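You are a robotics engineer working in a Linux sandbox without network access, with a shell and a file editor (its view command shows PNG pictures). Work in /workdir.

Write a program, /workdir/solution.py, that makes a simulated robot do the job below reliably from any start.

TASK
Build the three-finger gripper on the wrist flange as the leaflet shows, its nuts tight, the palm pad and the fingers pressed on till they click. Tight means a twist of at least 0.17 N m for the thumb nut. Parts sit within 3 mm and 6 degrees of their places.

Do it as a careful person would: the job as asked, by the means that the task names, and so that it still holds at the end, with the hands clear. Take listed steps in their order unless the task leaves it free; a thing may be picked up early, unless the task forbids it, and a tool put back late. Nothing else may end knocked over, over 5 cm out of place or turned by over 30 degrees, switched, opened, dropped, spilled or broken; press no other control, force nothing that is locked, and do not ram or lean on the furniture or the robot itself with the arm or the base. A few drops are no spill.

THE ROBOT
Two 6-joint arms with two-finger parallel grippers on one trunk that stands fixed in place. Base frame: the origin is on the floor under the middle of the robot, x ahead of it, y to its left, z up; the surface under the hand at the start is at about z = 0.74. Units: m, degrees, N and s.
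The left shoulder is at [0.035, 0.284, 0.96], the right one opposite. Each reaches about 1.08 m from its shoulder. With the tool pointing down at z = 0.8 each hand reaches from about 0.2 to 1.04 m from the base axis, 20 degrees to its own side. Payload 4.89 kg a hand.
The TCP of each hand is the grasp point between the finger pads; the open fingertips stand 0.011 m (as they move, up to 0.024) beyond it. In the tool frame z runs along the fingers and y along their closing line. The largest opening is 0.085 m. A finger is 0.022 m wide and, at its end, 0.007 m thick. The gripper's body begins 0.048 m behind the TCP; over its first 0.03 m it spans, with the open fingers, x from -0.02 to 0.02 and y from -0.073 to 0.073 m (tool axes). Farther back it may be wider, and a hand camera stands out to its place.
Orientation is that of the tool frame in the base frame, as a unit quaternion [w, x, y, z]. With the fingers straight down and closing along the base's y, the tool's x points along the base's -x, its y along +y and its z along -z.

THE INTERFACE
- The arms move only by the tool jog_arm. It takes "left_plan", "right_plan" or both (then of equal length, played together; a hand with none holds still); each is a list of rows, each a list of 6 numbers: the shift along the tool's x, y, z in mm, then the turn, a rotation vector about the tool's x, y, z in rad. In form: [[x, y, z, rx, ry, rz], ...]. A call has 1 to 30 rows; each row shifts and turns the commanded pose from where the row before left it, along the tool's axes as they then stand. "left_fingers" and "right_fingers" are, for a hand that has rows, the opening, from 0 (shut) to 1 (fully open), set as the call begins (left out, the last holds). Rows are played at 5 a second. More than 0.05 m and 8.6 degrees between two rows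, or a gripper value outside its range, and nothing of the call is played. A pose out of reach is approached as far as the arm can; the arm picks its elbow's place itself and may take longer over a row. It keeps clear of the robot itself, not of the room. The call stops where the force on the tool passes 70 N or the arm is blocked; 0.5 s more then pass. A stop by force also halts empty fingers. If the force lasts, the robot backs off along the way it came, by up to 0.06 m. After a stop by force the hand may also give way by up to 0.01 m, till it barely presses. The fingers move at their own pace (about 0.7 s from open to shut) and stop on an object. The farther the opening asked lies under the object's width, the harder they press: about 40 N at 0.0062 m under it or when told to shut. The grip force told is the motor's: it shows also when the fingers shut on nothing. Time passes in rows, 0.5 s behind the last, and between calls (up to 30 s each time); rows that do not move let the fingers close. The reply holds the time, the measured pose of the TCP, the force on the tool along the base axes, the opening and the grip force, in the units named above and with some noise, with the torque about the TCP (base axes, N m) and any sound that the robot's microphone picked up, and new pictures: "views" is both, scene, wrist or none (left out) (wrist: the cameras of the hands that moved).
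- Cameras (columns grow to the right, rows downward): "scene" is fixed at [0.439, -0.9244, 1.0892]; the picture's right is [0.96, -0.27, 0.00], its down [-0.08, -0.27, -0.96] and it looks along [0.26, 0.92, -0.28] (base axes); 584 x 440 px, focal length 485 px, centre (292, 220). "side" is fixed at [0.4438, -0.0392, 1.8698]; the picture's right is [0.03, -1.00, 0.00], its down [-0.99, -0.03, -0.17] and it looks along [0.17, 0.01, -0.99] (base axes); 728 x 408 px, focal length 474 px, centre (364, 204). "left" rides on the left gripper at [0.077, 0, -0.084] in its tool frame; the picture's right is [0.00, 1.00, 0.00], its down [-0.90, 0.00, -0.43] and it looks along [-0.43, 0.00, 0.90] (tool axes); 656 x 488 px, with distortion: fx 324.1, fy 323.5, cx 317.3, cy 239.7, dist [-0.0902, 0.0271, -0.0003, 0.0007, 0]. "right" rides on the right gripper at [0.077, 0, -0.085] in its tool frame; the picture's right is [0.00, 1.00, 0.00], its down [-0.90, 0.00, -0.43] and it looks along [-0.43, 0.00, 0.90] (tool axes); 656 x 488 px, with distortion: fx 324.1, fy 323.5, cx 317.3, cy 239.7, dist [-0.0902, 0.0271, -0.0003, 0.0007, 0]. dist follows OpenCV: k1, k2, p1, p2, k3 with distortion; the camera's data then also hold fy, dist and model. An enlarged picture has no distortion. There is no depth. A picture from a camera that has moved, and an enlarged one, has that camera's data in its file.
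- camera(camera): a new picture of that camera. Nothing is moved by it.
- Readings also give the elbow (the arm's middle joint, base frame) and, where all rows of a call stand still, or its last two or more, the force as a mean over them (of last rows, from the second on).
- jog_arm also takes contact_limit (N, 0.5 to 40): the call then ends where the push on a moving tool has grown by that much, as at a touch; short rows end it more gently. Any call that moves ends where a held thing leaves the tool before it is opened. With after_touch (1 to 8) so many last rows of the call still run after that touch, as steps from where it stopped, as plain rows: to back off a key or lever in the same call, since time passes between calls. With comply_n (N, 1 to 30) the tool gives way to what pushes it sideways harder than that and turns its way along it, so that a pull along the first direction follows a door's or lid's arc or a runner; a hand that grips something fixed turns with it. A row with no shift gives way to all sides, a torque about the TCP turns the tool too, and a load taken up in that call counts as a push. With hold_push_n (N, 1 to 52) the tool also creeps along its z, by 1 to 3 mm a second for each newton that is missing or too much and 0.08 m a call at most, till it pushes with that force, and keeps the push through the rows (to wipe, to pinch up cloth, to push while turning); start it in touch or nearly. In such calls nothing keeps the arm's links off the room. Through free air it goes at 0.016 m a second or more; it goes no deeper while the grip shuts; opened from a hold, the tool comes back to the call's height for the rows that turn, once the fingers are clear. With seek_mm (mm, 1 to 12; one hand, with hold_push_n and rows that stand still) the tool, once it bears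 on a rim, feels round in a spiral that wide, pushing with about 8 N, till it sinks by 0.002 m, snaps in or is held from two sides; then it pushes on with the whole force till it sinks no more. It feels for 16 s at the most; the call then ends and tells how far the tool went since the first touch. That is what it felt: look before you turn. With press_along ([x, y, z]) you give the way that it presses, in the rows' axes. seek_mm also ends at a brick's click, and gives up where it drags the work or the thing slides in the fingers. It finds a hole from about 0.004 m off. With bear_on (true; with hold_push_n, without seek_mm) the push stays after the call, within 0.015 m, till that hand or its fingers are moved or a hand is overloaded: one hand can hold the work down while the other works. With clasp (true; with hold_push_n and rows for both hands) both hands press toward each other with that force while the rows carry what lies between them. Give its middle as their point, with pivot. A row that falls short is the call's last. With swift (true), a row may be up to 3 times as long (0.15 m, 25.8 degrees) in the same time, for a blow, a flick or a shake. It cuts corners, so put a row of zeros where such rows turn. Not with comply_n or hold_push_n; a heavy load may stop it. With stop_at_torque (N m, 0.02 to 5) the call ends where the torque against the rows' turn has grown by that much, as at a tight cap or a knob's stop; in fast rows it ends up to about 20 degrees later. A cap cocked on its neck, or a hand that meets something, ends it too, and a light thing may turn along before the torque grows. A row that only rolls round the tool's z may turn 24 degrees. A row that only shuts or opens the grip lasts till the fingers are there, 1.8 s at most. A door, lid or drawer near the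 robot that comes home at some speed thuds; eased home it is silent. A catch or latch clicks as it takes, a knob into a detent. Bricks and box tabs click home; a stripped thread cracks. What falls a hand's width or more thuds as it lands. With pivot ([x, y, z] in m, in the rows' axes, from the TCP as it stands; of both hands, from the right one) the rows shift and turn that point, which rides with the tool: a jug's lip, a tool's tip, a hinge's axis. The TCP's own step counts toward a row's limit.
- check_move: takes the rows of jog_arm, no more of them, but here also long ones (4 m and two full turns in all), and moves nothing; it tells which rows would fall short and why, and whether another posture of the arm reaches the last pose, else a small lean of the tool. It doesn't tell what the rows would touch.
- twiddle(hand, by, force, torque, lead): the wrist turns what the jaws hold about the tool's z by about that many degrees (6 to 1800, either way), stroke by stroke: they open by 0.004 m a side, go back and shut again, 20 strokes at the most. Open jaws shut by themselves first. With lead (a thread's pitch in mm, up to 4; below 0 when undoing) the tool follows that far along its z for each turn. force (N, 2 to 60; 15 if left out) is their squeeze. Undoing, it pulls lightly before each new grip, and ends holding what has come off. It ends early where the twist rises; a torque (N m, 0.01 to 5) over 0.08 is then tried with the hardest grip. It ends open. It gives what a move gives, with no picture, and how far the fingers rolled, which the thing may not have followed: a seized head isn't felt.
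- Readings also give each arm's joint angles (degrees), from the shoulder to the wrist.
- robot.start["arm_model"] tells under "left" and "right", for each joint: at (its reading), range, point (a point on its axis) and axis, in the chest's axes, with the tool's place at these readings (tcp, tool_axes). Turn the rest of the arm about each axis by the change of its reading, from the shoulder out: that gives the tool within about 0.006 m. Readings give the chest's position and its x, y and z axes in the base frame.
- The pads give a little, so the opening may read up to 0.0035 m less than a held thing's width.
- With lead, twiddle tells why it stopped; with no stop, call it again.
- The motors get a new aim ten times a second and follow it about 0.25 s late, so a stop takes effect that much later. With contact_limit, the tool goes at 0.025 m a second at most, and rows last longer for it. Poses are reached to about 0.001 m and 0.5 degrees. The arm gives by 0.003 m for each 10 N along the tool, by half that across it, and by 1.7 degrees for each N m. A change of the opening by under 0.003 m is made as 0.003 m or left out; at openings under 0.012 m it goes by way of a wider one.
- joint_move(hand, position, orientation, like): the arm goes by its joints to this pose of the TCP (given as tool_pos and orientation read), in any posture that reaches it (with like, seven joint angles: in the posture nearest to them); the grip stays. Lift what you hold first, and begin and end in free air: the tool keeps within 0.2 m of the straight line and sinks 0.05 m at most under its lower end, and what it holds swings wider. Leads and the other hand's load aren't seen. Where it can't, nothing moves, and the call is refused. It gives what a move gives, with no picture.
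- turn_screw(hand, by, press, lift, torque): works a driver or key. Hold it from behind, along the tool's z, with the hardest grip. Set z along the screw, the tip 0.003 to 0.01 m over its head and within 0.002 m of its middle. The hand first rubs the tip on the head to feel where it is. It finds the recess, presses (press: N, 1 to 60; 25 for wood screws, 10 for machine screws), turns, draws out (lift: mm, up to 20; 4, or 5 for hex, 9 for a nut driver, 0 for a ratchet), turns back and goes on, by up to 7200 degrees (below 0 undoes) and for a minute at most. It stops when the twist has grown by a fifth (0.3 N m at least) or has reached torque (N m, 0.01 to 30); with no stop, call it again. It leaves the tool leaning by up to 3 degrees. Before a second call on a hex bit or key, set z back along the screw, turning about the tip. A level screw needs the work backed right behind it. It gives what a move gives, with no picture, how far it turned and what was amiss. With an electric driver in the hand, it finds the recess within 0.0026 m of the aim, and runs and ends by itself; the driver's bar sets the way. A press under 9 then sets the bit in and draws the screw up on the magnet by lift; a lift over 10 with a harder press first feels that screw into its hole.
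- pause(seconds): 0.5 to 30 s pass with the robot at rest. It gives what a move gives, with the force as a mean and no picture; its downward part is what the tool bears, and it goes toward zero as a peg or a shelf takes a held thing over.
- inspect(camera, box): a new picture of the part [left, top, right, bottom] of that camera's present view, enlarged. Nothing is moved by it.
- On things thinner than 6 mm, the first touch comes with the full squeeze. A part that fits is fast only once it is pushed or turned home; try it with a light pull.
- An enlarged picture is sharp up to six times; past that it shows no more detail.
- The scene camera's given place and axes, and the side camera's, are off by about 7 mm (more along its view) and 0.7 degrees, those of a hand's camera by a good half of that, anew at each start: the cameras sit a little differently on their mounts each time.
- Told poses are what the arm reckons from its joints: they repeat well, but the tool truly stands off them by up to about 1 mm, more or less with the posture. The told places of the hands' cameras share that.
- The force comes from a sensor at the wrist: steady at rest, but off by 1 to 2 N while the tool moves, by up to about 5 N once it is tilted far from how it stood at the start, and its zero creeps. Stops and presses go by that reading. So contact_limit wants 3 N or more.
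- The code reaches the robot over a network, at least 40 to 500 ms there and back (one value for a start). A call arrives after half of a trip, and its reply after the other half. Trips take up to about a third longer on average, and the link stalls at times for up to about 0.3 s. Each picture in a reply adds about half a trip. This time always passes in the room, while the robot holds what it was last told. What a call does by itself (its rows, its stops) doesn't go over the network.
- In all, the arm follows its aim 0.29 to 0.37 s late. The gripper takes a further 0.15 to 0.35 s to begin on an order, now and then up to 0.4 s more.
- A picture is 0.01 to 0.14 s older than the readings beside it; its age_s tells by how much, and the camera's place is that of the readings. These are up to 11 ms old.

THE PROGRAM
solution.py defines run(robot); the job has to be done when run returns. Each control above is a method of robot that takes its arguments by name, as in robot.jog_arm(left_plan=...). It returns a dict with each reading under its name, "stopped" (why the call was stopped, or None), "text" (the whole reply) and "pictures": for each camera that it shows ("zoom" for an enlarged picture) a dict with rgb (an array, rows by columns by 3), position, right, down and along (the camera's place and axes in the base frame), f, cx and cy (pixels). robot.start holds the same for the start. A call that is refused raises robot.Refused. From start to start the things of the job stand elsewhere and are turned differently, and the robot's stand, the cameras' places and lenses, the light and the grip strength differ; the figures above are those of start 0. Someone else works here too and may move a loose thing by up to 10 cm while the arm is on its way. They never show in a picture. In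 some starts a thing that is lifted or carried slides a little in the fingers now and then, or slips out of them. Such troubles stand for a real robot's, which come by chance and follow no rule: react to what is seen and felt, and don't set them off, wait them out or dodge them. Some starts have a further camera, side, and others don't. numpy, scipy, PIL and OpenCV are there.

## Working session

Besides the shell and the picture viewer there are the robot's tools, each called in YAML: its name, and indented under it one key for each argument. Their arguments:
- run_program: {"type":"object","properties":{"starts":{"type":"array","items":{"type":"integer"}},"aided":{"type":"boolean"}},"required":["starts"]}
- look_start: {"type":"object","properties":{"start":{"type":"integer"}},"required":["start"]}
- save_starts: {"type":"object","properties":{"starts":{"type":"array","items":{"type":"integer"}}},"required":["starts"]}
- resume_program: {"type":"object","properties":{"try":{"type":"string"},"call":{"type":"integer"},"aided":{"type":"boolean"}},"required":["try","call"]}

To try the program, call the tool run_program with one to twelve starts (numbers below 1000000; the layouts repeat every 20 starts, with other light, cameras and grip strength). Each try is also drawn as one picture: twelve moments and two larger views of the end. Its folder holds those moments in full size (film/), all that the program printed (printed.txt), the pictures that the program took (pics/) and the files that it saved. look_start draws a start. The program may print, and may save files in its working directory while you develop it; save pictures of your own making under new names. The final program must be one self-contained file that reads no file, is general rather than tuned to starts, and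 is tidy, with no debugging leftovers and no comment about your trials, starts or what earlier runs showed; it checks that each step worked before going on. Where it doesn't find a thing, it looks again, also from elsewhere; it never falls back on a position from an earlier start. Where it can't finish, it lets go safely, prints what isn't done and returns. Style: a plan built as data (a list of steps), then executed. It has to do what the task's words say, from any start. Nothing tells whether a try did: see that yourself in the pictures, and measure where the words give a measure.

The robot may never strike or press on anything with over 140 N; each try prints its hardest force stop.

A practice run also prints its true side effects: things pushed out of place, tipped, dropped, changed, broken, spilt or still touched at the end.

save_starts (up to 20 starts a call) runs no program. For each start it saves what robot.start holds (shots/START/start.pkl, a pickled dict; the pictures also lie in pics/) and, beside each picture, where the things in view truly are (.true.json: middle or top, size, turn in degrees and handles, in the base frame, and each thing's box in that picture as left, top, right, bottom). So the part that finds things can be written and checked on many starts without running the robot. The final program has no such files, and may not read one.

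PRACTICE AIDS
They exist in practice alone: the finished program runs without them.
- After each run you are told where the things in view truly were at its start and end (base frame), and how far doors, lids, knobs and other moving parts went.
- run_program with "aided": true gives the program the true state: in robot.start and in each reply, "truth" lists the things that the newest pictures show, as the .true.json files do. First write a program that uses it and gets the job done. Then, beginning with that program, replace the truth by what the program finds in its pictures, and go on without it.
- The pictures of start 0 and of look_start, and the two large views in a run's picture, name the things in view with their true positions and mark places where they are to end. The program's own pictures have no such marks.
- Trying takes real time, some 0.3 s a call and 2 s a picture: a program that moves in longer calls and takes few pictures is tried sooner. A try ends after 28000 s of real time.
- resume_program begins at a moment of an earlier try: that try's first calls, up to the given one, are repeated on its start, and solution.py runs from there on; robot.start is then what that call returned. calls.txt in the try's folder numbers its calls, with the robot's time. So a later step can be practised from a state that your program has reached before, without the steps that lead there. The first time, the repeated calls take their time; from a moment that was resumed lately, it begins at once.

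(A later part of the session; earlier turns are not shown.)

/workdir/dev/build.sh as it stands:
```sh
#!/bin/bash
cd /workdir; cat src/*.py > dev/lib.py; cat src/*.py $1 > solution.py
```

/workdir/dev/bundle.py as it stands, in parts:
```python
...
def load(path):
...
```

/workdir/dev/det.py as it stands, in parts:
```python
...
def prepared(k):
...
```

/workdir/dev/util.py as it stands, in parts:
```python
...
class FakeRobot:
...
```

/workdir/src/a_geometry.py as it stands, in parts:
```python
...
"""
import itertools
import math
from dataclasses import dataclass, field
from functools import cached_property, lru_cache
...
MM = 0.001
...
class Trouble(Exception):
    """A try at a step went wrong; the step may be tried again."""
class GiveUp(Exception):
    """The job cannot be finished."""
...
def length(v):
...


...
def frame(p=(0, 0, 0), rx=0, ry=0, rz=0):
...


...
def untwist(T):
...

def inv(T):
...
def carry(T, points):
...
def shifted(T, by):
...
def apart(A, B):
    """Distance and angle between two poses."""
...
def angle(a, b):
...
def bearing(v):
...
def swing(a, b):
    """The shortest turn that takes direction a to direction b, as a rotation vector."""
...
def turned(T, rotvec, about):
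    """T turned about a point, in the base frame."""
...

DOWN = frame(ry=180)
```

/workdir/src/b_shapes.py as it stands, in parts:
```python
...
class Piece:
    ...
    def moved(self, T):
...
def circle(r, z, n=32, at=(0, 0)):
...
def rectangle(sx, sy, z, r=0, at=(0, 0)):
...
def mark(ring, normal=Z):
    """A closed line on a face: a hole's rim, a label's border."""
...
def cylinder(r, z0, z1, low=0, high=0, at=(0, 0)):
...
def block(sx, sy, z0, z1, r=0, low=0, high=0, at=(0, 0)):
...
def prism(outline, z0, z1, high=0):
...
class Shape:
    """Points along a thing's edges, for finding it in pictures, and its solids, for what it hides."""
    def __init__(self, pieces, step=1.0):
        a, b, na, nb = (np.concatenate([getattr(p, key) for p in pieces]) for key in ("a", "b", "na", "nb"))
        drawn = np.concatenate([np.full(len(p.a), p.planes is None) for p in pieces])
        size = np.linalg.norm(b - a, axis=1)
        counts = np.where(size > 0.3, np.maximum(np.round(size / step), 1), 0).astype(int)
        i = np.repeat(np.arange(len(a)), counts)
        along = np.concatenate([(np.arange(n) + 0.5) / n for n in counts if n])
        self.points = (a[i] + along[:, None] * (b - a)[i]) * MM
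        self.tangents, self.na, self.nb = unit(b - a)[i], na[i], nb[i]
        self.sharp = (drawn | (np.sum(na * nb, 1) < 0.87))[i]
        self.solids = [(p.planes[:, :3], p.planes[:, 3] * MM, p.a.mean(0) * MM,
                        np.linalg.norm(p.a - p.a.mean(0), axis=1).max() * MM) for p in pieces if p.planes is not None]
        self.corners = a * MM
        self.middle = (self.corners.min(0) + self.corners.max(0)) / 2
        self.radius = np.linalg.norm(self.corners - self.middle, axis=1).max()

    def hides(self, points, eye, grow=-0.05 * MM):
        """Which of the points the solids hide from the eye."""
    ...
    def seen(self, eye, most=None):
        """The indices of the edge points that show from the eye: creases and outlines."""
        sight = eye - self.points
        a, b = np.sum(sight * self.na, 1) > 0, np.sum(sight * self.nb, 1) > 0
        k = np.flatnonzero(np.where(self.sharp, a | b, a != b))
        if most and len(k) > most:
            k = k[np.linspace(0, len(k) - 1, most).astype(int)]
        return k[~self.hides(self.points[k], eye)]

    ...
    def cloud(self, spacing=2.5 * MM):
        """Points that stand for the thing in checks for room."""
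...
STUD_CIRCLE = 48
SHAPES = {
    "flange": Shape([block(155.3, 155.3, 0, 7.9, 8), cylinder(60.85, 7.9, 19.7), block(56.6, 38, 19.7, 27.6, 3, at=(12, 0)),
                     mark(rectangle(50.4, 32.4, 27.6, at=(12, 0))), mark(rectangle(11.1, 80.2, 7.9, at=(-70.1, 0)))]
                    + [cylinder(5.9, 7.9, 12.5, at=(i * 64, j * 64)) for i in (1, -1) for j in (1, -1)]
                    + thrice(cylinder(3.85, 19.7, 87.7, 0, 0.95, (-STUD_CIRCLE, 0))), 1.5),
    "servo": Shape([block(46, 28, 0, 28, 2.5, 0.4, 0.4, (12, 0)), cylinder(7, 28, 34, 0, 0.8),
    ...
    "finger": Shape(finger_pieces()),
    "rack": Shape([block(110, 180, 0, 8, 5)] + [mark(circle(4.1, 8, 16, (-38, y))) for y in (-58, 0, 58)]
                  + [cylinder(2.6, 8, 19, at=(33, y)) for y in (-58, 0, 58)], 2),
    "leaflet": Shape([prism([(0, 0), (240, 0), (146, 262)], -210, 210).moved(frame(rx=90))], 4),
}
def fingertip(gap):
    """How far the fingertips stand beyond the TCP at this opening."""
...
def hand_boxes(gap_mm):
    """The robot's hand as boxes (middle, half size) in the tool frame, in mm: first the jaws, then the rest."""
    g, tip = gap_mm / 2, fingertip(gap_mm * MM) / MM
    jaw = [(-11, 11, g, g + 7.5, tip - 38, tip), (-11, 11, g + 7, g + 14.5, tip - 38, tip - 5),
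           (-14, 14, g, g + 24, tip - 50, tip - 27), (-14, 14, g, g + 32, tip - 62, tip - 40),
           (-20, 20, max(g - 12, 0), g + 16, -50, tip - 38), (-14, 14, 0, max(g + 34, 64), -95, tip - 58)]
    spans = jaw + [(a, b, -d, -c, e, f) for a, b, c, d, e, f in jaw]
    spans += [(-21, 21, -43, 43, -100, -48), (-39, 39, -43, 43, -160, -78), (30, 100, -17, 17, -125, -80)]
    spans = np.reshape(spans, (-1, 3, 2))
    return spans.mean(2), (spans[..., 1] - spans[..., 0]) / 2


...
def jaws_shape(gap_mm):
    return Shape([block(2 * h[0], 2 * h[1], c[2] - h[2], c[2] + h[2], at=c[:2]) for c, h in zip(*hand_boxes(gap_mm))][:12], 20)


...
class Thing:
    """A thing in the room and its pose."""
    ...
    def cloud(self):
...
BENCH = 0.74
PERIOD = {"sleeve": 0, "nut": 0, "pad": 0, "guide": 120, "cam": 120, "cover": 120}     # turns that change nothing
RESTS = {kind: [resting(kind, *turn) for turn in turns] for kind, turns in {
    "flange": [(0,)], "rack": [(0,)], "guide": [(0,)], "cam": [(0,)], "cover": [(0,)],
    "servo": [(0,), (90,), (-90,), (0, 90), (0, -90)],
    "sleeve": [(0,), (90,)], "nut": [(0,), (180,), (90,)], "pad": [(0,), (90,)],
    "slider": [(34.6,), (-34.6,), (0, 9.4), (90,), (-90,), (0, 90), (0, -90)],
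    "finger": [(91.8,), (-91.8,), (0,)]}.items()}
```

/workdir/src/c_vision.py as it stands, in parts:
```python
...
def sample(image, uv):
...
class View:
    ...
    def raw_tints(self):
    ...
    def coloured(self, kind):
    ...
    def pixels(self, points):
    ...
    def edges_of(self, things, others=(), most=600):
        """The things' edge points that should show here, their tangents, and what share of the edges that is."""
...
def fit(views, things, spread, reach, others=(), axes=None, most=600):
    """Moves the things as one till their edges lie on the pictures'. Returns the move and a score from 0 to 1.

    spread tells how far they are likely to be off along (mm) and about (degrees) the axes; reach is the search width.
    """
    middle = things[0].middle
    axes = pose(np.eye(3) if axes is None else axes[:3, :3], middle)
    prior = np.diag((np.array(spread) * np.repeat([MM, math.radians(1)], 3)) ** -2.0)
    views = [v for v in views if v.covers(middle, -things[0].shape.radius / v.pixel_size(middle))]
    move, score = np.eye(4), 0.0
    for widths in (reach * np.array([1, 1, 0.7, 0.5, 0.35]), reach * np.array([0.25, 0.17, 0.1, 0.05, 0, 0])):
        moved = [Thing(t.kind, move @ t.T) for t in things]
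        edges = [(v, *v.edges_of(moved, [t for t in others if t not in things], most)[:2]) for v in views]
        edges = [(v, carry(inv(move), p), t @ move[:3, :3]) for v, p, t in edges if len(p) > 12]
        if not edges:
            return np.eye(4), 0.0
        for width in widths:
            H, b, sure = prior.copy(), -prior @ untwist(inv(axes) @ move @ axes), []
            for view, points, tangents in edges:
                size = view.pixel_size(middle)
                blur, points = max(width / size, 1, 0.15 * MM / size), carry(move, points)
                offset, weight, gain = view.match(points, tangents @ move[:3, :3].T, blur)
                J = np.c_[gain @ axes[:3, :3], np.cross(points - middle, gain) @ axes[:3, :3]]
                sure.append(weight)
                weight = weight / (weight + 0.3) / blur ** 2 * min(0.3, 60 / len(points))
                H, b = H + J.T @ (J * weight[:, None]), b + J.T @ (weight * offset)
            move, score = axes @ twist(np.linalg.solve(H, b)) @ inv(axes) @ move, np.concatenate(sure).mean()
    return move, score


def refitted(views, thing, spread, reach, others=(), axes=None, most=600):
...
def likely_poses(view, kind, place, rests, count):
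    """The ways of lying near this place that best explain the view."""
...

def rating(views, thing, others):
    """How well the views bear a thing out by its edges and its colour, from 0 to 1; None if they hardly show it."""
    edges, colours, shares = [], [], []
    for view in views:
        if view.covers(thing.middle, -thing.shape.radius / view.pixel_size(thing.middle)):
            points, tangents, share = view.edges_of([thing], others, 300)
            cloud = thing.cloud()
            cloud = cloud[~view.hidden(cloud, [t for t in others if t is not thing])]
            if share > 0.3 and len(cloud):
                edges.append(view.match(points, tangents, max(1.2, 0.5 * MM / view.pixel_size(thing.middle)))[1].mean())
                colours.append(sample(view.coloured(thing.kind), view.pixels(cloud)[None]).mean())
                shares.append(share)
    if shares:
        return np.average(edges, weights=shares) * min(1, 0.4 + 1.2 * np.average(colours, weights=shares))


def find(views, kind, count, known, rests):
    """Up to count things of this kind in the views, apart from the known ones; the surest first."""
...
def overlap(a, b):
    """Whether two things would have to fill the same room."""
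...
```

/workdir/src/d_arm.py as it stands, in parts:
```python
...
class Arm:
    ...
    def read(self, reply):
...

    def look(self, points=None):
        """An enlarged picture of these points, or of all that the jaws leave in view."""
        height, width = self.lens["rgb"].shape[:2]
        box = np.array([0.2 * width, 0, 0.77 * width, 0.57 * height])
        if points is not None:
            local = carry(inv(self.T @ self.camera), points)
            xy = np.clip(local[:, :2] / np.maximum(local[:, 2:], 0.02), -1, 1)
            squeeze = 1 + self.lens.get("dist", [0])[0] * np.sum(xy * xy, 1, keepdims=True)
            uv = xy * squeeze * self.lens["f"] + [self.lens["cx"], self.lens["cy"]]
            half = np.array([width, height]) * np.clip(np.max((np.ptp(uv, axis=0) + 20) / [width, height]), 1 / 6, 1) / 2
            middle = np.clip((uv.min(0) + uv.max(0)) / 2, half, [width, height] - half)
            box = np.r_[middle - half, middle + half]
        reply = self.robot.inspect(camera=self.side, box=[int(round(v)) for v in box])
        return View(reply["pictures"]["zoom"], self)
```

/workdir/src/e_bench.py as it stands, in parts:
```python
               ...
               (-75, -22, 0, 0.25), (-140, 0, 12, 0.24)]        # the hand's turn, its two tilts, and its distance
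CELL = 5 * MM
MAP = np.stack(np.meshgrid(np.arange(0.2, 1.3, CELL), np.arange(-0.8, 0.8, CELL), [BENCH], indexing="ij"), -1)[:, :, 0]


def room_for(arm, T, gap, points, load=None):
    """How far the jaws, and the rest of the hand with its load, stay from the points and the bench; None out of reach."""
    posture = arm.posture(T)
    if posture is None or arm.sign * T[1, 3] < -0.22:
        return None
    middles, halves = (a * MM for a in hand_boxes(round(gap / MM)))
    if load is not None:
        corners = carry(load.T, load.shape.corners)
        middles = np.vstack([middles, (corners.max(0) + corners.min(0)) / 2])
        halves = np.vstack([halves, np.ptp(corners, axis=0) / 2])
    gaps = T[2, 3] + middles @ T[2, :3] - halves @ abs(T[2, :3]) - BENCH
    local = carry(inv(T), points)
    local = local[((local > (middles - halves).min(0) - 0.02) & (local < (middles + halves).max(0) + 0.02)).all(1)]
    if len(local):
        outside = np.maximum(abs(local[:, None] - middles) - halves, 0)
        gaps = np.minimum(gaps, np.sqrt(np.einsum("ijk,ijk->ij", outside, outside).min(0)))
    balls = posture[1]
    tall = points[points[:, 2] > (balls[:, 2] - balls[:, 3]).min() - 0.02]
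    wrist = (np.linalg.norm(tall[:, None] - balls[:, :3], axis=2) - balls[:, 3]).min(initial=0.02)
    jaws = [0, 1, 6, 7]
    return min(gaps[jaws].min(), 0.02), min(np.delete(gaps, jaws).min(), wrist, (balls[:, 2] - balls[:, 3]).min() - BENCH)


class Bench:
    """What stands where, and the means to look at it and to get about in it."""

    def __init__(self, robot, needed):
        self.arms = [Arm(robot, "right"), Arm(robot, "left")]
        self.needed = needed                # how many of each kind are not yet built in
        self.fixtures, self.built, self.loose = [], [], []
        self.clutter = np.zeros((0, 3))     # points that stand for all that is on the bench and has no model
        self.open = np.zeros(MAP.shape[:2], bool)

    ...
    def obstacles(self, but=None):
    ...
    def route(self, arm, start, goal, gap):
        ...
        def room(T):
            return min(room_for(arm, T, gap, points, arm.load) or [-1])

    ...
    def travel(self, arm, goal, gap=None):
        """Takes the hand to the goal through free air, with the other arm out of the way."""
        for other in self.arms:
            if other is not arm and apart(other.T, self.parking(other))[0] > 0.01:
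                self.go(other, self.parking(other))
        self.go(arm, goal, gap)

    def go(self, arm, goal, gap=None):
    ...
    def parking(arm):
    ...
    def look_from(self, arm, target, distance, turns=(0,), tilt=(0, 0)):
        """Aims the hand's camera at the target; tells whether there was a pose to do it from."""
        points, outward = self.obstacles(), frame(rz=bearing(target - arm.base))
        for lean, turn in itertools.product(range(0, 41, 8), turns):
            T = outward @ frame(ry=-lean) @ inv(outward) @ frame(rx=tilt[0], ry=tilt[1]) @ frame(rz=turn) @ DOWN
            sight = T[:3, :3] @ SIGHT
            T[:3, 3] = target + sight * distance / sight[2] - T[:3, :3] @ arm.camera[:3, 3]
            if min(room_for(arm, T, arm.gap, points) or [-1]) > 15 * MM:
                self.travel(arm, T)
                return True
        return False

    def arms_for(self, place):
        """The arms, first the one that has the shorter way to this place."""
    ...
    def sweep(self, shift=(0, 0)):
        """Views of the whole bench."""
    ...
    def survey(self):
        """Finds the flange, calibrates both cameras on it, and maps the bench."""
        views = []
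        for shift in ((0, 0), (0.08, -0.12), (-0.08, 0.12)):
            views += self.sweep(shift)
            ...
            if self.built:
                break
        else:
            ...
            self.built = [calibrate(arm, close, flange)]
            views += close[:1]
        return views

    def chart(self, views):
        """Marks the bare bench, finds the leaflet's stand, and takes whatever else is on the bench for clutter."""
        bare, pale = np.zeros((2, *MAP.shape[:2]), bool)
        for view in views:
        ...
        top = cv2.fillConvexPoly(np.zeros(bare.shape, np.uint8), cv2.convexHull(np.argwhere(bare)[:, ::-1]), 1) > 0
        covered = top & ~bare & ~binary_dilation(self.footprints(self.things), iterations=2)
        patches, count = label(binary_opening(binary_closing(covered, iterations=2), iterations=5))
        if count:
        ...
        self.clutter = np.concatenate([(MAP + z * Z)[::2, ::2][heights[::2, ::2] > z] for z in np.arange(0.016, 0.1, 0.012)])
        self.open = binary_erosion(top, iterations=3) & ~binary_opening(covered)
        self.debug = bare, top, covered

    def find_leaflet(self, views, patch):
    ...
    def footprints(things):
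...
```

View /tmp/a.png

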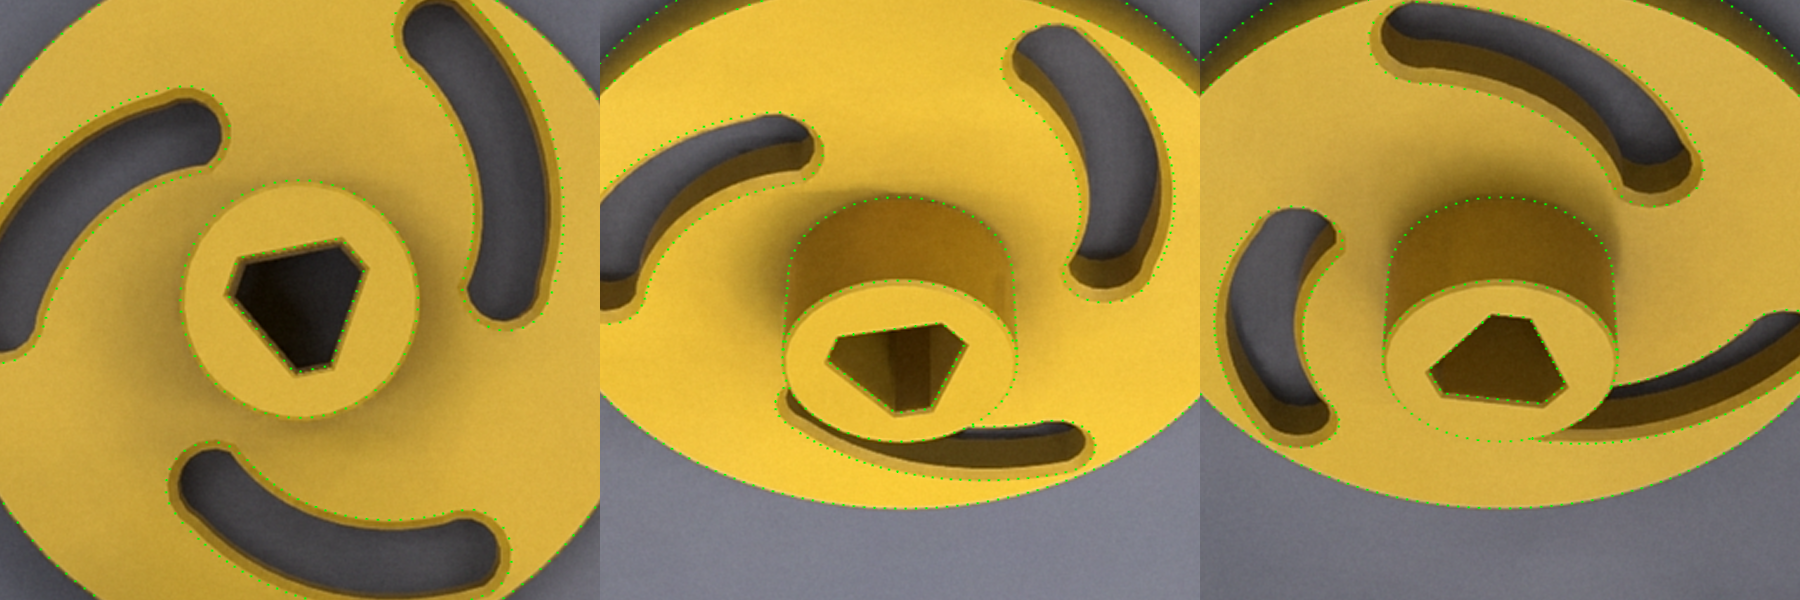

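```bash
cd /workdir && python3 - <<'E'
s=open('src/b_shapes.py').read()
s=s.replace('''        self.sharp = (drawn | (np.sum(na * nb, 1) < 0.87))[i]
''','''        self.sharp = (drawn | (np.sum(na * nb, 1) < 0.87))[i]
        self.probes = self.points + (1.1 * MM * na * drawn[:, None])[i]      # a hole's inner rim lies under the face
''').replace("return k[~self.hides(self.points[k], eye)]","return k[~self.hides(self.probes[k], eye)]")
s=s.replace('''block(110, 180, 0, 8, 5)] + [mark(circle(4.1, 8, 16, (-38, y)))''','''block(112, 182, 0, 9, 5)] + [mark(circle(4.1, 9, 16, (-38, y)))''').replace("cylinder(2.6, 8, 19, at","cylinder(2.6, 9, 21, at")
s=s.replace('''[prism([(0, 0), (240, 0), (146, 262)], -210, 210).moved(frame(rx=90))], 4)''','''[prism([(0, 0), (240, 0), (146, 262)], -210, 210).moved(frame(rx=90)),
                      mark(rectangle(200, 404, 0, at=(108, 0))).moved(frame(ry=-60.9))], 4)''')
open('src/b_shapes.py','w').write(s)

s=open('src/e_bench.py').read()
a=s.index('def room_for'); b=s.index('class Bench')
s=s[:a]+'''JAWS = [0, 1, 6, 7]                     # which of the hand's boxes are the fingertips


def box_gaps(points, middles, halves):
    """How far each box stays from the points, up to 20 mm."""
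    points = points[((points > (middles - halves).min(0) - 0.02) & (points < (middles + halves).max(0) + 0.02)).all(1)]
    outside = np.maximum(abs(points[:, None] - middles) - halves, 0)
    return np.sqrt(np.einsum("ijk,ijk->ij", outside, outside).min(0, initial=0.02 ** 2))


def room_for(arm, T, gap, points, load=None):
    """How far the fingertips, and the rest with the load, stay from the points and the bench; below 0 out of reach."""
    posture = arm.posture(T)
    if posture is None or arm.sign * T[1, 3] < -0.22:
        return -1, -1
    middles, halves = hand_boxes(round(gap / MM))
    if load is not None:
        corners = carry(load.T, load.shape.corners)
        middles = np.vstack([middles, (corners.max(0) + corners.min(0)) / 2])
        halves = np.vstack([halves, np.ptp(corners, axis=0) / 2])
    points = points[abs(points[:, :2] - T[:2, 3]).max(1) < 0.4]
    gaps = np.minimum(box_gaps(carry(inv(T), points), middles, halves),
                      T[2, 3] + middles @ T[2, :3] - halves @ abs(T[2, :3]) - BENCH)
    balls = posture[1]
    lowest = (balls[:, 2] - balls[:, 3]).min()
    tall = points[points[:, 2] > lowest - 0.02]
    wrist = (np.linalg.norm(tall[:, None] - balls[:, :3], axis=2) - balls[:, 3]).min(initial=lowest - BENCH)
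    return gaps[JAWS].min(), min(np.delete(gaps, JAWS).min(), wrist)


'''+s[b:]
s=s.replace("return min(room_for(arm, T, gap, points, arm.load) or [-1])","return min(room_for(arm, T, gap, points, arm.load))")
s=s.replace("min(room_for(arm, T, arm.gap, points) or [-1])","min(room_for(arm, T, arm.gap, points))")
s=s.replace("        self.debug = bare, top, covered\n","")
s=s.replace('''            views += close[:1]
        return views
''','''            views += close[:1]
        self.fixtures = [refitted(views, Thing("rack", level(t.T, BENCH)), FLAT, 4 * MM)
                         for t in find(views, "rack", 1, self.things, [0])[:1] if t.score > 0.42]
        self.chart(views)
        self.take_stock(views)
''')
s=s.replace('''    def chart(self, views):''','''    def take_stock(self, views, fallen=False):
        """Forgets the loose things that the views don't bear out, and looks in them for all that are missing."""
        for thing in list(self.loose):
            score = rating(views, refitted(views, thing, LYING, 3 * MM, self.things, most=300), self.others(thing))
            if score is not None and score < 0.45:
                self.loose.remove(thing)
        doubtful = []
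        for kind, missing in self.missing().items():
            rests = range(len(RESTS[kind]) if fallen else USUAL_RESTS.get(kind, 1))
            found = find(views, kind, missing, self.things, rests)
            sure = [t for t in found if t.score > 0.7][:missing] if len([t for t in found if t.score > 0.62]) <= missing else []
            doubtful += [t for t in found[:missing + 2] if t not in sure]
            for thing in sure:
                self.note(thing)
        for thing in sorted(doubtful, key=lambda t: -t.score):
            if thing.kind in self.missing() and not any(overlap(thing, t) for t in self.things):
                self.confirm(thing)

    def confirm(self, thing):
        """Takes a close look at what may be a part."""
        for arm in self.arms_for(thing.middle):
            if self.look_from(arm, thing.middle, 0.23, (0, 60, -60, 120, -120)):
                seen = self.sight(arm.look(around(thing, 12 * MM)), thing)
                if seen:
                    self.note(seen)
                return

    def sight(self, view, thing):
        """The loose thing as a close view shows it, or None if it is not there."""
        others = self.others(thing)
        guesses = [thing]
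        for widely in (False, True):
            if widely:
                place = thing.middle * [1, 1, 0] + BENCH * Z
                guesses = likely_poses(view, thing.kind, place, range(len(RESTS[thing.kind])), 4)
            best = max((refitted([view], t, LYING, 3 * MM, others) for t in guesses), key=lambda t: t.score)
            best = refitted([view], best, LYING, MM, others)
            best.score = rating([view], best, others, colour=False) or 0
            print(f"   sight {thing.kind} {best.score:.2f} moved", np.round(untwist(inv(thing.T) @ best.T) * [1e3, 1e3, 1e3, 57.3, 57.3, 57.3], 1))
            debug(view, [best], others, "sight")
            if best.score > 0.5:
                return best

    def note(self, thing):
        self.loose.append(thing)
        away = np.linalg.norm((self.clutter - thing.middle)[:, :2], axis=1)
        self.clutter = self.clutter[away > thing.shape.radius + 20 * MM]

    def missing(self):
        counts = {kind: n - sum(t.kind == kind for t in self.loose) for kind, n in self.needed.items()}
        return {kind: counts[kind] for kind in SEARCH_ORDER if counts.get(kind, 0) > 0}

    def others(self, thing):
        return [t for t in self.things if t is not thing]

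    def search(self, place=None):
        """Looks for what is missing: round a place first, then over the whole bench from other standpoints."""
        if place is not None:
            views, arm = [], self.arms_for(place)[0]
            for aside in (-0.05, 0.05):
                if self.look_from(arm, np.array([place[0] + aside, place[1] + aside, BENCH]), 0.37, (0, 60, -60)):
                    views.append(arm.look())
            self.take_stock(views, True)
        for shift in ((0.04, 0.05), (-0.05, -0.07)):
            if self.missing():
                self.take_stock(self.sweep(shift), True)

    def chart(self, views):''')
s=s.replace('''        covered = top & ~bare & ~binary_dilation(self.footprints(self.things), iterations=2)
''','''        covered = top & ~bare & ~binary_dilation(self.footprints(self.things), iterations=2)
''')
s=s.replace('''        self.open = binary_erosion(top, iterations=3) & ~binary_opening(covered)
''','''        self.top = binary_erosion(top, iterations=3)
''').replace("self.open = np.zeros(MAP.shape[:2], bool)","self.top = np.zeros(MAP.shape[:2], bool)")
s=s.replace('''CELL = 5 * MM
''','''SEARCH_ORDER = ["guide", "cover", "cam", "slider", "servo", "finger", "pad", "nut", "sleeve"]
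LYING = (4, 4, 1.5, 4, 4, 6)            # how far a loose thing may be off its last pose, in mm and degrees
FLAT = (4, 4, 0.05, 0.05, 0.05, 3)
CELL = 5 * MM
''')
s=s.replace('''def box_gaps''','''def around(thing, margin):
    """Points that span the thing and a margin."""
    return (carry(thing.T, thing.shape.corners[::3])[:, None] + margin * np.r_[np.eye(3), -np.eye(3)]).reshape(-1, 3)


def box_gaps''')
open('src/e_bench.py','w').write(s)

s=open('src/b_shapes.py').read()
s=s.replace('''in the tool frame, in mm: first the jaws, then the rest."""''','''in the tool frame: first the jaws, then the rest."""''')
s=s.replace("    spans = np.reshape(spans, (-1, 3, 2))\n","    spans = np.reshape(spans, (-1, 3, 2)) * MM\n")
s=s.replace('''    return Shape([block(2 * h[0], 2 * h[1], c[2] - h[2], c[2] + h[2], at=c[:2]) for c, h in zip(*hand_boxes(gap_mm))][:12], 20)''','''    middles, halves = (a[:12] / MM for a in hand_boxes(gap_mm))
    return Shape([block(2 * h[0], 2 * h[1], c[2] - h[2], c[2] + h[2], at=c[:2]) for c, h in zip(middles, halves)], 20)''')
s+='''USUAL_RESTS = {"slider": 5, "finger": 2}        # how many of these occur without a fall
'''
open('src/b_shapes.py','w').write(s)

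s=open('src/c_vision.py').read()
s=s.replace("def rating(views, thing, others):","def rating(views, thing, others, colour=True):")
s=s.replace("colours.append(sample(view.coloured(thing.kind), view.pixels(cloud)[None]).mean())","colours.append(sample(view.coloured(thing.kind), view.pixels(cloud)[None]).mean() if colour else 1)")
s=s.replace('''    views = [v for v in views if''','''    others = [t for t in others if t not in things]
    views = [v for v in views if''').replace("v.edges_of(moved, [t for t in others if t not in things], most)","v.edges_of(moved, others, most)")
open('src/c_vision.py','w').write(s)

s=open('src/a_geometry.py').read()
s=s.replace("import itertools\n","import heapq\nimport itertools\n").replace("import dataclass, field","import dataclass")
s=s.replace('''DOWN = frame(ry=180)''','''def level(T, z):
    """T set upright at height z."""
    return frame((T[0, 3], T[1, 3], z), rz=bearing(T[:3, 0]))


DOWN = frame(ry=180)''')
open('src/a_geometry.py','w').write(s)
E
cat > src/f_grips.py <<'E'


# ---------------------------------------------------------------------------------------------------------- grips

@dataclass
class Hold:
    """Two faces to take a thing by: the point between them, the jaws' turns, the width, and how far the tips pass it."""
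    point: tuple
    turns: tuple
    width: float
    past: float
    builds: tuple = ()      # the tool's tilts at which the thing can be built in from this hold
    skew: float = 0
    cost: float = 0


@dataclass(eq=False)
class Grip:
    T: np.ndarray           # the tool's pose in the thing's frame
    width: float
    builds: bool
    cost: float


ROUND, ACROSS, ALONG = tuple(range(0, 360, 15)), (0, 180), (90, 270)
HOLDS = {
    "servo": [Hold((1, 0, 20), ACROSS, 28, 8, (0,)), Hold((12, 0, 14), ACROSS, 28, 5), Hold((12, 0, 14), ALONG, 46, 5)],
    "sleeve": [Hold((0, 0, 18), ROUND, 18, 7, (0,)), Hold((0, 0, 14), ROUND[::3], 18, 5)],
    "guide": [Hold((*carry(frame(rz=a), (49, 0, 0))[:2], 17), (a + side,), 32, 9, (0,), cost=0.5 * (side == 0))
              for a in (0, 120, 240) for side in ACROSS],
    "cam": [Hold((0, 0, 12.5), ROUND, 21.9, 5, (0,))],
    "slider": [Hold((0, 0, 17), ALONG, 14, 4, (0, 15, -15)), Hold((0, 0, 17), ACROSS, 16, 3.3, (0,), cost=0.3),
               Hold((-3, 0, 6), ALONG, 38, 4), Hold((-3, 0, 7), ACROSS, 20, 4)],
    "cover": [Hold((0, 0, 14), ROUND, 20, 6.5, (0,))],
    "nut": [Hold((0, 0, 12.5), ROUND, 23.2, 7, (0,))],
    "pad": [Hold((0, 0, 8), ROUND, 31, 4.5, (0,))],
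    "finger": [Hold((3, 0, 58), ACROSS, 17.4, 11, (0,)), Hold((0.4, 0, 11), ALONG, 21, 0, skew=3.5),
               Hold((0.4, 0, 8), ALONG, 21, 6, skew=2), Hold((4, 0, 32), ALONG, 20, 6, skew=8, cost=1)],
}
STAND_OFF = 55 * MM
MOST_TILT = 52


@lru_cache(maxsize=None)
def grips_of(kind):
    """All grips on such a thing in which the hand touches it with the pads alone."""
    shape, grips = SHAPES[kind], []
    points = np.concatenate([shape.cloud(), shape.points[::2]])
    for hold in HOLDS[kind]:
        middles, halves = hand_boxes(round(hold.width + 3))
        for turn, tilt, shy in itertools.product(hold.turns, range(-180, 180, 15), (0, 2.5, 5)):
            T = (frame(np.multiply(hold.point, MM), ry=hold.skew) @ frame(rz=turn) @ frame(ry=tilt) @ DOWN
                 @ frame(((hold.past - shy) * MM - fingertip(hold.width * MM)) * Z))
            if abs(tilt) < MOST_TILT or len(RESTS[kind]) > 1:
                if box_gaps(carry(inv(T), points), middles, halves).min() > 0.25 * MM:
                    grips.append(Grip(T, hold.width * MM, tilt in hold.builds, hold.cost + 0.06 * shy ** 2))
    return grips


def tilt_of(T):
    return angle(T[:3, 2], -Z)


def handling(arm, tool, width, ways, points):
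    """The cost of having the jaws round this width here and leaving along the ways, and the opening to use."""
    for play in (10 * MM, 6 * MM):
        at = tool @ frame((fingertip(width) - fingertip(width + play)) * Z)
        tips, body = room_for(arm, at, width + play, points)
        for way, share in itertools.product(ways, (1, 0.6, 0.3)):
            if min(tips, body) > 0:
                tips, body = np.minimum((tips, body), room_for(arm, shifted(at, share * way), width + play, points))
        if tips > 1.2 * MM and body > 2.5 * MM:
            joints = arm.posture(at)[0]
            return (2 * max(0, 1 - tips / (5 * MM)) ** 2 + 3 * max(0, 1 - body / (12 * MM)) ** 2 + (play < 8 * MM)
                    + 0.5 * (joints[5] / 150) ** 4 + 2 * max(0, 1 - joints[2] / 45)), width + play
    return math.inf, None


@dataclass
class Move:
    """One pick and place."""
    arm: Arm
    grip: Grip
    opening: float
    target: np.ndarray
    builds: bool


class Planner:
    """Plans how a loose thing gets to one of its seats, by way of free spots on the bench where that is needed."""

    def __init__(self, bench, thing, seats=(), entry=0.0):
        self.bench, self.thing, self.seats, self.entry = bench, thing, seats, entry
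        self.points = bench.obstacles(but=thing)
        self.costs = {}

    def cost(self, arm, tool, width, rise):
        key = (arm.side, width, rise, *np.round(tool[:3].ravel() * 2000).astype(int))
        if key not in self.costs:
            self.costs[key] = handling(arm, tool, width, [-STAND_OFF * tool[:3, 2], rise * Z], self.points)
        return self.costs[key]

    def moves(self, start, targets, builds):
        """The moves from this pose to one of the targets, the best first."""
        queue, kind = [], self.thing.kind
        for grip in grips_of(kind):
            pick = start @ grip.T
            if (grip.builds or not builds) and tilt_of(pick) < MOST_TILT:
                for arm, target in itertools.product(self.bench.arms, targets):
                    tilts = np.array([tilt_of(pick), tilt_of(target @ grip.T)])
                    if tilts[1] < MOST_TILT:
                        cost = grip.cost + np.sum((tilts / (45, 20 if builds else 45)) ** 2) - 2 * arm.sign * pick[1, 3]
                        queue.append((cost + 0.3 * (arm is not self.bench.busy), len(queue), arm, grip, target, None))
        heapq.heapify(queue)
        while queue:
            cost, n, arm, grip, target, opening = heapq.heappop(queue)
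            if opening:
                yield Move(arm, grip, opening, target, builds)
                continue
            taking, opening = self.cost(arm, start @ grip.T, grip.width, 0.03)
            if opening:
                putting, fits = self.cost(arm, target @ grip.T, grip.width, self.entry + 0.015 if builds else 0.03)
                if fits:
                    heapq.heappush(queue, (cost + taking + putting, n, arm, grip, target, opening))

    @cached_property
    def spots(self):
        """Roomy places on the bench, the handiest first."""
        bench = self.bench
        taken = bench.footprints(bench.others(self.thing))
        taken[tuple(np.round((bench.clutter - MAP[0, 0])[:, :2] / CELL).astype(int).T)] = True
        room, radius = distance_transform_edt(~taken) * CELL, self.thing.shape.radius
        cost = (-12 * np.minimum(room - radius, 0.07) + 2 * np.maximum(abs(np.linalg.norm(MAP[..., :2], axis=2) - 0.62), 0.1)
                + 0.7 * np.linalg.norm(MAP - self.thing.middle, axis=2))
        cost[(room < radius + 0.012) | (distance_transform_edt(bench.top) * CELL < radius + 0.02)
             | (np.linalg.norm(MAP - bench.built[0].middle, axis=2) < 0.13 + radius)] = math.inf
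        spots = []
        while len(spots) < 4 and cost.min() < math.inf:
            spots.append(MAP[np.unravel_index(cost.argmin(), cost.shape)])
            cost[np.linalg.norm(MAP - spots[-1], axis=2) < 0.08] = math.inf
        return spots

    def stagings(self, start, steps_left):
        """Moves to a free spot, first those that leave the thing the most upright."""
        kind = self.thing.kind
        for rest in sorted(RESTS[kind], key=lambda rest: -rest[2, 2]):
            if steps_left == 1 and not any(g.builds and tilt_of(rest @ g.T) < MOST_TILT for g in grips_of(kind)):
                continue
            for spot in self.spots:
                targets, tried = [frame(spot, rz=turn) @ rest for turn in range(0, 360, 30)], []
                for move in self.moves(start, targets, False):
                    if not any(move.target is target for target in tried):
                        tried.append(move.target)
                        yield move
                    if len(tried) == 3:
                        break

    def first_move(self, start, stops):
        """The first move of a way to a seat with so many stops on the bench; None if there is none."""
        if stops == 0:
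            return next(self.moves(start, self.seats, True), None)
        return next((move for move in itertools.islice(self.stagings(start, stops), 16)
                     if self.first_move(move.target, stops - 1)), None)

    def plan(self):
        if not self.seats:
            return next(self.stagings(self.thing.T, 2), None)
        return next(filter(None, (self.first_move(self.thing.T, stops) for stops in range(4))), None)
E
cat > src/g_work.py <<'E'


# ----------------------------------------------------------------------------------------------------------- work

@dataclass
class Step:
    """A part, what it goes on, its seats there (mm, degrees), how far over a seat it first engages, and its fastening."""
    kind: str
    on: str
    seats: list
    entry: float
    fastening: str = "loose"


class Builder:
    """Carries out the steps."""

    def __init__(self, robot, plan):
        self.robot = robot
        self.bench = Bench(robot, Counter(step.kind for step in plan))

    def seats(self, step):
        """The free seats for this step's part, at each turn that fits, each with the thing that it is on."""
        bench, period = self.bench, PERIOD.get(step.kind, 360) or 15
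        seats = [(base.T @ frame(np.multiply(at, MM), rz=turn), base) for base in bench.built if base.kind == step.on
                 for *at, turn in step.seats]
        return [(T @ frame(rz=turn), base) for T, base in seats for turn in range(0, 360, period)
                if not any(t.kind == step.kind and length((t.T - T)[:2, 3]) < 0.01 for t in bench.built)]

    def do(self, step):
        """Builds one part in."""
        bench, troubles = self.bench, 0
        while troubles < 6:
            try:
                thing, move = self.choose(step)
                print(f"{step.kind}: {move.arm.side} builds={move.builds} tilt {tilt_of(thing.T @ move.grip.T):.0f}/{tilt_of(move.target @ move.grip.T):.0f} w {move.grip.width*1e3:.0f} at", np.round(thing.middle, 3), "t", bench.arms[0].reply["clock"], bench.arms[1].reply["clock"])
                self.take(thing, move)
                if move.builds:
                    self.build_in(move.arm, step)
                    bench.needed[step.kind] -= 1
                    return
                self.set_down(move.arm, move.target)
            except Trouble as trouble:
                print(f"{step.kind}: {trouble}")
                troubles += 1
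                raise GiveUp("dev")
        raise GiveUp(f"the {step.kind} would not go in")

    def choose(self, step):
        """A loose part for this step and its next move."""
        bench, seats = self.bench, [T for T, _ in self.seats(step)]
        if step.kind in bench.missing():
            bench.search()
        things = sorted((t for t in bench.loose if t.kind == step.kind),
                        key=lambda t: length(t.middle - bench.built[0].middle) - t.T[2, 2])
        for thing in things:
            move = Planner(bench, thing, seats, step.entry * MM).plan()
            if move:
                return thing, move
        raise Trouble("there is no way to take it")

    def take(self, thing, move):
        """Picks the thing up."""
        bench, arm, grip = self.bench, move.arm, move.grip
        for _ in range(3):
            bench.travel(arm, thing.T @ grip.T @ frame(-STAND_OFF * Z), move.opening)
            seen = bench.sight(arm.look(around(thing, 10 * MM)), thing)
            if seen is None:
                bench.loose.remove(thing)
                bench.search(thing.middle)
                raise Trouble("it is no longer where it was")
            if PERIOD.get(thing.kind) == 0:
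                seen.T = turned(shifted(thing.T, seen.middle - thing.middle), swing(thing.T[:3, 2], seen.T[:3, 2]), seen.middle)
            shift, turn = apart(thing.T @ grip.T, seen.T @ grip.T)
            thing.T = seen.T
            if shift < 4 * MM and turn < 10:
                break
        tool = thing.T @ grip.T
        arm.move(tool @ frame(-0.04 * Z))
        if not arm.feel([tool @ frame(-d * MM * Z) for d in (35, 30, 25, 20, 16, 12, 9, 6, 4, 2.5, 1.2, 0)], 6):
            arm.move(tool @ frame(-STAND_OFF * Z))
            raise Trouble("the hand met something on its way to it")
        print("   at grasp", np.round(untwist(inv(tool) @ arm.T) * [1e3, 1e3, 1e3, 57.3, 57.3, 57.3], 1), arm.force)
        arm.play([arm.aim], 0)
        arm.play([arm.aim] * 2)
        print("   gap", arm.gap, arm.force, arm.reply[arm.side + "_gripper_force"])
        if not -4.5 * MM < arm.gap - grip.width < 3 * MM:
            self.let_go(arm)
            raise Trouble("the jaws did not close on it")
        arm.load = Thing(thing.kind, inv(grip.T))
        bench.loose.remove(thing)
        arm.move(shifted(arm.aim, 0.03 * Z), step=0.01)

    def let_go(self, arm):
        """Opens the jaws a little and draws the hand back."""
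        arm.play([arm.aim], arm.gap + 9 * MM)
        arm.play([arm.aim])
        arm.load = None
        arm.move(arm.aim @ frame(-STAND_OFF * Z), step=0.012)

    def measure_load(self, arm):
        """Measures how the thing sits in the jaws."""
        bench, held = self.bench, Thing(arm.load.kind, arm.T @ arm.load.T)
        view = arm.look(around(held, 6 * MM))
        seen = refitted([view], held, (2, 0.5, 1.5, 1, 5, 1.5), 2.5 * MM, bench.things, arm.T)
        score = rating([view], seen, bench.things, colour=False) or 0
        print(f"   load {score:.2f}", np.round(untwist(inv(shifted(arm.T, held.middle - arm.T[:3, 3])) @ seen.T @ inv(held.T) @ shifted(arm.T, held.middle - arm.T[:3, 3])) * [1e3, 1e3, 1e3, 57.3, 57.3, 57.3], 1))
        debug(view, [seen], bench.things, "load")
        if score < 0.4:
            raise Trouble("it does not sit in the jaws as it should")
        arm.load = Thing(held.kind, inv(arm.T) @ seen.T)

    def measure_stack(self, view, others=()):
        """How far this view has the built parts off their known poses."""
        move, score = fit([view], self.bench.built, (1.5, 1.5, 1, 0.05, 0.05, 0.15), 2 * MM, [*others, *self.bench.loose], most=900)
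        print(f"   stack {score:.2f}", np.round((carry(move, self.bench.built[0].middle) - self.bench.built[0].middle) * 1e3, 2))
        debug(view, [Thing(t.kind, move @ t.T) for t in self.bench.built], others, "stack")
        return move if score > 0.35 else np.eye(4)

    def set_down(self, arm, target):
        """Puts the held thing on the bench."""
        bench, kind = self.bench, arm.load.kind
        bench.travel(arm, shifted(target @ inv(arm.load.T), 0.025 * Z))
        self.measure_load(arm)
        tool = target @ inv(arm.load.T)
        arm.move(shifted(tool, 0.01 * Z))
        arm.feel([shifted(tool, d * MM * Z) for d in (7, 4.5, 3, 2, 1, 0, -1)], 4)
        print("   down", np.round(untwist(inv(tool) @ arm.T) * [1e3, 1e3, 1e3, 57.3, 57.3, 57.3], 1), arm.force)
        self.let_go(arm)
        bench.loose.append(Thing(kind, target))

    def build_in(self, arm, step):
        """Takes the held part to a seat and fastens it there."""
        bench, entry, points = self.bench, step.entry * MM, self.bench.obstacles()

        def cost(seat):
            tool = seat[0] @ inv(arm.load.T)
            return handling(arm, tool, arm.gap, [(entry + 0.015) * Z], points)[0] + apart(tool, arm.T)[1] / 400
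        seat, base = min(self.seats(step), key=cost)
        hover = shifted(seat, (entry + 0.016) * Z)
        bench.travel(arm, hover @ inv(arm.load.T))
        self.measure_load(arm)
        held = Thing(step.kind, arm.T @ arm.load.T)
        view = arm.look(circle(70, 55, 12) * MM + bench.built[0].T[:3, 3])
        goal = self.measure_stack(view, [held]) @ seat
        tool = goal @ inv(arm.load.T)
        arm.move(shifted(tool, (entry + 0.005) * Z), step=0.004)
        depths = np.r_[np.arange(entry + 3.8 * MM, entry - 4 * MM, -1.2 * MM), np.arange(entry - 6 * MM, 3 * MM, -4 * MM),
                       np.arange(min(3 * MM, entry - 5 * MM), -3 * MM, -1.2 * MM)]
        done = arm.feel([shifted(tool, d * Z) for d in depths], 8)
        print("   lowered", done, np.round((arm.T - tool)[:3, 3] * 1e3, 2), arm.force, arm.reply["text"][:200] if not done else "")
        if step.fastening == "press":
            arm.play([arm.aim] * 15, hold_push_n=32)
            print("   pressed", np.round((arm.T - tool)[:3, 3] * 1e3, 2), arm.force, arm.reply["text"])
        if step.fastening == "screw":
            for _ in range(4):
                arm.read(self.robot.twiddle(hand=arm.side, by=1800, force=20, torque=0.25, lead=1.25))
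                arm.aim = arm.T
                print("   twiddled", np.round((arm.T - tool)[:3, 3] * 1e3, 2), arm.force, arm.reply["text"])
                if arm.reply["stopped"]:
                    break
        self.let_go(arm)
        view = arm.look(circle(70, 70, 12) * MM + bench.built[0].T[:3, 3])
        part = Thing(step.kind, goal)
        move = self.measure_stack(view, [part])
        stack = [Thing(t.kind, move @ t.T) for t in bench.built]
        seen = refitted([view], Thing(step.kind, move @ seat), (1, 1, 2, 2, 2, 3), 2.5 * MM, stack)
        print(f"   built {rating([view], seen, stack, colour=False)}", np.round(untwist(inv(move @ seat) @ seen.T) * [1e3, 1e3, 1e3, 57.3, 57.3, 57.3], 1))
        debug(view, [seen], stack, "built")
        bench.built.append(Thing(step.kind, level(inv(move) @ seen.T, seat[2, 3])))
E
cat > src/h_plan.py <<'E'


# ----------------------------------------------------------------------------------------------------------- plan

def round_the_axis(radius, z, first):
    return [(radius * math.cos(math.radians(a)), radius * math.sin(math.radians(a)), z, a) for a in range(first, 360, 120)]


PLAN = [
    Step("servo", "flange", [(0, 0, 19.9, 0)], entry=7.8),
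    *3 * [Step("sleeve", "flange", round_the_axis(STUD_CIRCLE, 19.9, 60), entry=67.8)],
    Step("guide", "flange", [(0, 0, 48, 0)], entry=39.7),
    Step("cam", "servo", [(0, 0, 33.1, 0)], entry=10),
    *3 * [Step("slider", "guide", round_the_axis(41, 11.6, 0), entry=12.7)],
    Step("cover", "flange", [(0, 0, 72, 0)], entry=19.7),
    *3 * [Step("nut", "flange", round_the_axis(STUD_CIRCLE, 77.3, 60), entry=10.4, fastening="screw")],
    Step("pad", "cover", [(0, 0, 10.6, 0)], entry=10, fastening="press"),
    *3 * [Step("finger", "slider", [(0, 0, 19.7, 0)], entry=12.4, fastening="press")],
]


def run(robot):
    builder = Builder(robot, PLAN)
    builder.bench.survey()
    for step in PLAN:
        builder.do(step)
    for arm in builder.bench.arms:
        builder.bench.go(arm, builder.bench.parking(arm))
E
python3 - <<'E'
s=open('/workdir/src/a_geometry.py').read()
s=s.replace("from dataclasses","from collections import Counter\nfrom dataclasses")
open('/workdir/src/a_geometry.py','w').write(s)
s=open('/workdir/src/d_arm.py').read()
s=s.replace('''    def look(self, points=None):''','''    def feel(self, poses, limit):
        """Goes through the poses till something pushes back this hard; tells whether it got to their end."""
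        return self.play(poses, contact_limit=limit)

    def look(self, points=None):''')
open('/workdir/src/d_arm.py','w').write(s)
s=open('/workdir/src/e_bench.py').read()
s=s.replace('''        self.needed = needed ''','''        self.busy = None                    # the arm that worked last
        self.needed = needed ''')
s=s.replace('''        self.go(arm, goal, gap)
''','''        self.busy = arm
        self.go(arm, goal, gap)
''',1)
open('/workdir/src/e_bench.py','w').write(s)
E
cat > dev/harness.py <<'E'


_N = [0]
def debug(view, things, others, tag):
    im = view.rgb.copy()
    for u in view.pixels(view.edges_of(things, [t for t in others if t not in things], 1500)[0]):
        cv2.circle(im, (int(round(u[0] * 16)), int(round(u[1] * 16))), 10, (0, 255, 0), -1, cv2.LINE_AA, 4)
    _N[0] += 1
    name = f"d{_N[0]:03d}_{tag}_{things[-1].kind}"
    cv2.putText(im, name, (3, 16), 0, .55, (255, 255, 0), 1, cv2.LINE_AA)
    cv2.imwrite(name + ".jpg", im[..., ::-1], [1, 92])
    import pickle
    pickle.dump(dict(rgb=view.rgb, f=view.f, centre=view.centre, tool=view.tool, camera=view.arm.camera, side=view.arm.side, gap=view.arm.gap, grey=view.arm.grey,
                     things=[(t.kind, t.T) for t in things], others=[(t.kind, t.T) for t in others]), open(name + ".pkl", "wb"))

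_run = run
def run(robot):
    import builtins, traceback, time
    log = open("log.txt", "w"); calls = [0]; P = builtins.print
    def pr(*a, **k):
        P(f"[{calls[0]}]", *a, file=log, flush=True)
        if a and not str(a[0]).startswith((" ", "+")) and "builds=" not in str(a[0]): P(*a)
    globals()["print"] = pr
    np.set_printoptions(suppress=True, linewidth=200)
    class R:
        start = robot.start
        def __getattr__(s, k):
            f = getattr(robot, k)
            if k == "Refused" or not callable(f): return f
            def g(**kw):
                calls[0] += 1
                return f(**kw)
            return g
    t = time.time()
    try:
        _run(R())
    except Exception:
        pr(traceback.format_exc()[-700:])
    pr(f"real {time.time() - t:.0f} s cpu {time.process_time():.0f}")
E
cat > /tmp/s.py <<'E'
import sys; sys.path.insert(0,'/workdir/dev')
from det import *
t0=time.time()
for k in HOLDS: g=grips_of(k); print(k,len(g),sum(x.builds for x in g),round(time.time()-t0,1),end='; ')
print()
for k in map(int,sys.argv[1:]):
    A,V,F=prepared(k); B=Builder(FakeRobot(k),PLAN); b=B.bench; b.built=[F]
    for a in A.values():
        t=np.concatenate([v.raw_tints[::8, ::8].reshape(-1, 3) for v in V if v.arm is a]); a.grey=np.median(t[t[:,2]>math.log(60),:2],0)
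    L=[Thing(*x) for x in pickle.load(open(f'/tmp/det{k}.pkl','rb'))[1:]]
    b.fixtures=[Thing('rack',F.T@frame((-.075,-.236,0)))]; b.chart(V)
    for t in L[1:]:
        if t.kind not in ('finger','slider'): t.T=level(t.T,BENCH)
        low=carry(t.T,t.shape.corners)[:,2].min()
        if low<BENCH+0.004: t.T=shifted(t.T,(BENCH-low)*Z)
        b.note(t)
    line=''; t0=time.time()
    for step in PLAN:
        line+=f' {step.kind[:3]}:'
        for _ in range(5):
            try:
                b.missing=lambda:{}; thing,m=B.choose(step)
            except Trouble: line+='FAIL'; 
            else:
                line+=f'{m.arm.side[0].upper()}{tilt_of(thing.T@m.grip.T):.0f}'+('' if m.builds else '>'); thing.T=m.target; b.busy=m.arm
                if not m.builds: continue
                b.loose.remove(thing); b.built.append(thing); break
            b.built.append(Thing(step.kind,B.seats(step)[0][0])); break
    print(k,line,f'{time.time()-t0:.0f}s',flush=True)
E
cp /tmp/s.py dev/plantest.py; python3 dev/plantest.py 0 1
```

```text
Still running in the background as job /tmp/bash_jobs.1000/7fdafa47191b (pid 2548).
```

```bash
cd /workdir; cat /tmp/bash_jobs.1000/7fdafa47191b/stdout; kill -INT 2548 2>/dev/null; pkill -INT -f plantest; sleep 1; tail -20 /tmp/bash_jobs.1000/7fdafa47191b/stderr; cat /tmp/bash_jobs.1000/7fdafa47191b/stdout;  kill -- -2548
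```

```text
    return next((move for move in itertools.islice(self.stagings(start, stops), 16)
                 if self.first_move(move.target, stops - 1)), None)
  File "/workdir/dev/lib.py", line 1238, in <genexpr>
    if self.first_move(move.target, stops - 1)), None)
       ~~~~~~~~~~~~~~~^^^^^^^^^^^^^^^^^^^^^^^^
  File "/workdir/dev/lib.py", line 1237, in first_move
    return next((move for move in itertools.islice(self.stagings(start, stops), 16)
                 if self.first_move(move.target, stops - 1)), None)
  File "/workdir/dev/lib.py", line 1238, in <genexpr>
    if self.first_move(move.target, stops - 1)), None)
       ~~~~~~~~~~~~~~~^^^^^^^^^^^^^^^^^^^^^^^^
  File "/workdir/dev/lib.py", line 1236, in first_move
    return next(self.moves(start, self.seats, True), None)
  File "/workdir/dev/lib.py", line 1197, in moves
    putting, fits = self.cost(arm, target @ grip.T, grip.width, self.entry + 0.015 if builds else 0.03)
                    ~~~~~~~~~^^^^^^^^^^^^^^^^^^^^^^^^^^^^^^^^^^^^^^^^^^^^^^^^^^^^^^^^^^^^^^^^^^^^^^^^^^
  File "/workdir/dev/lib.py", line 1172, in cost
    def cost(self, arm, tool, width, rise):
    
KeyboardInterrupt
servo 398 6 0.2; sleeve 2304 72 1.1; guide 108 18 1.3; cam 298 72 1.6; slider 324 20 1.8; cover 504 72 2.2; nut 1728 72 2.7; pad 1728 72 3.2; finger 404 6 3.4; bash: kill: (-2548) - No such process
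```

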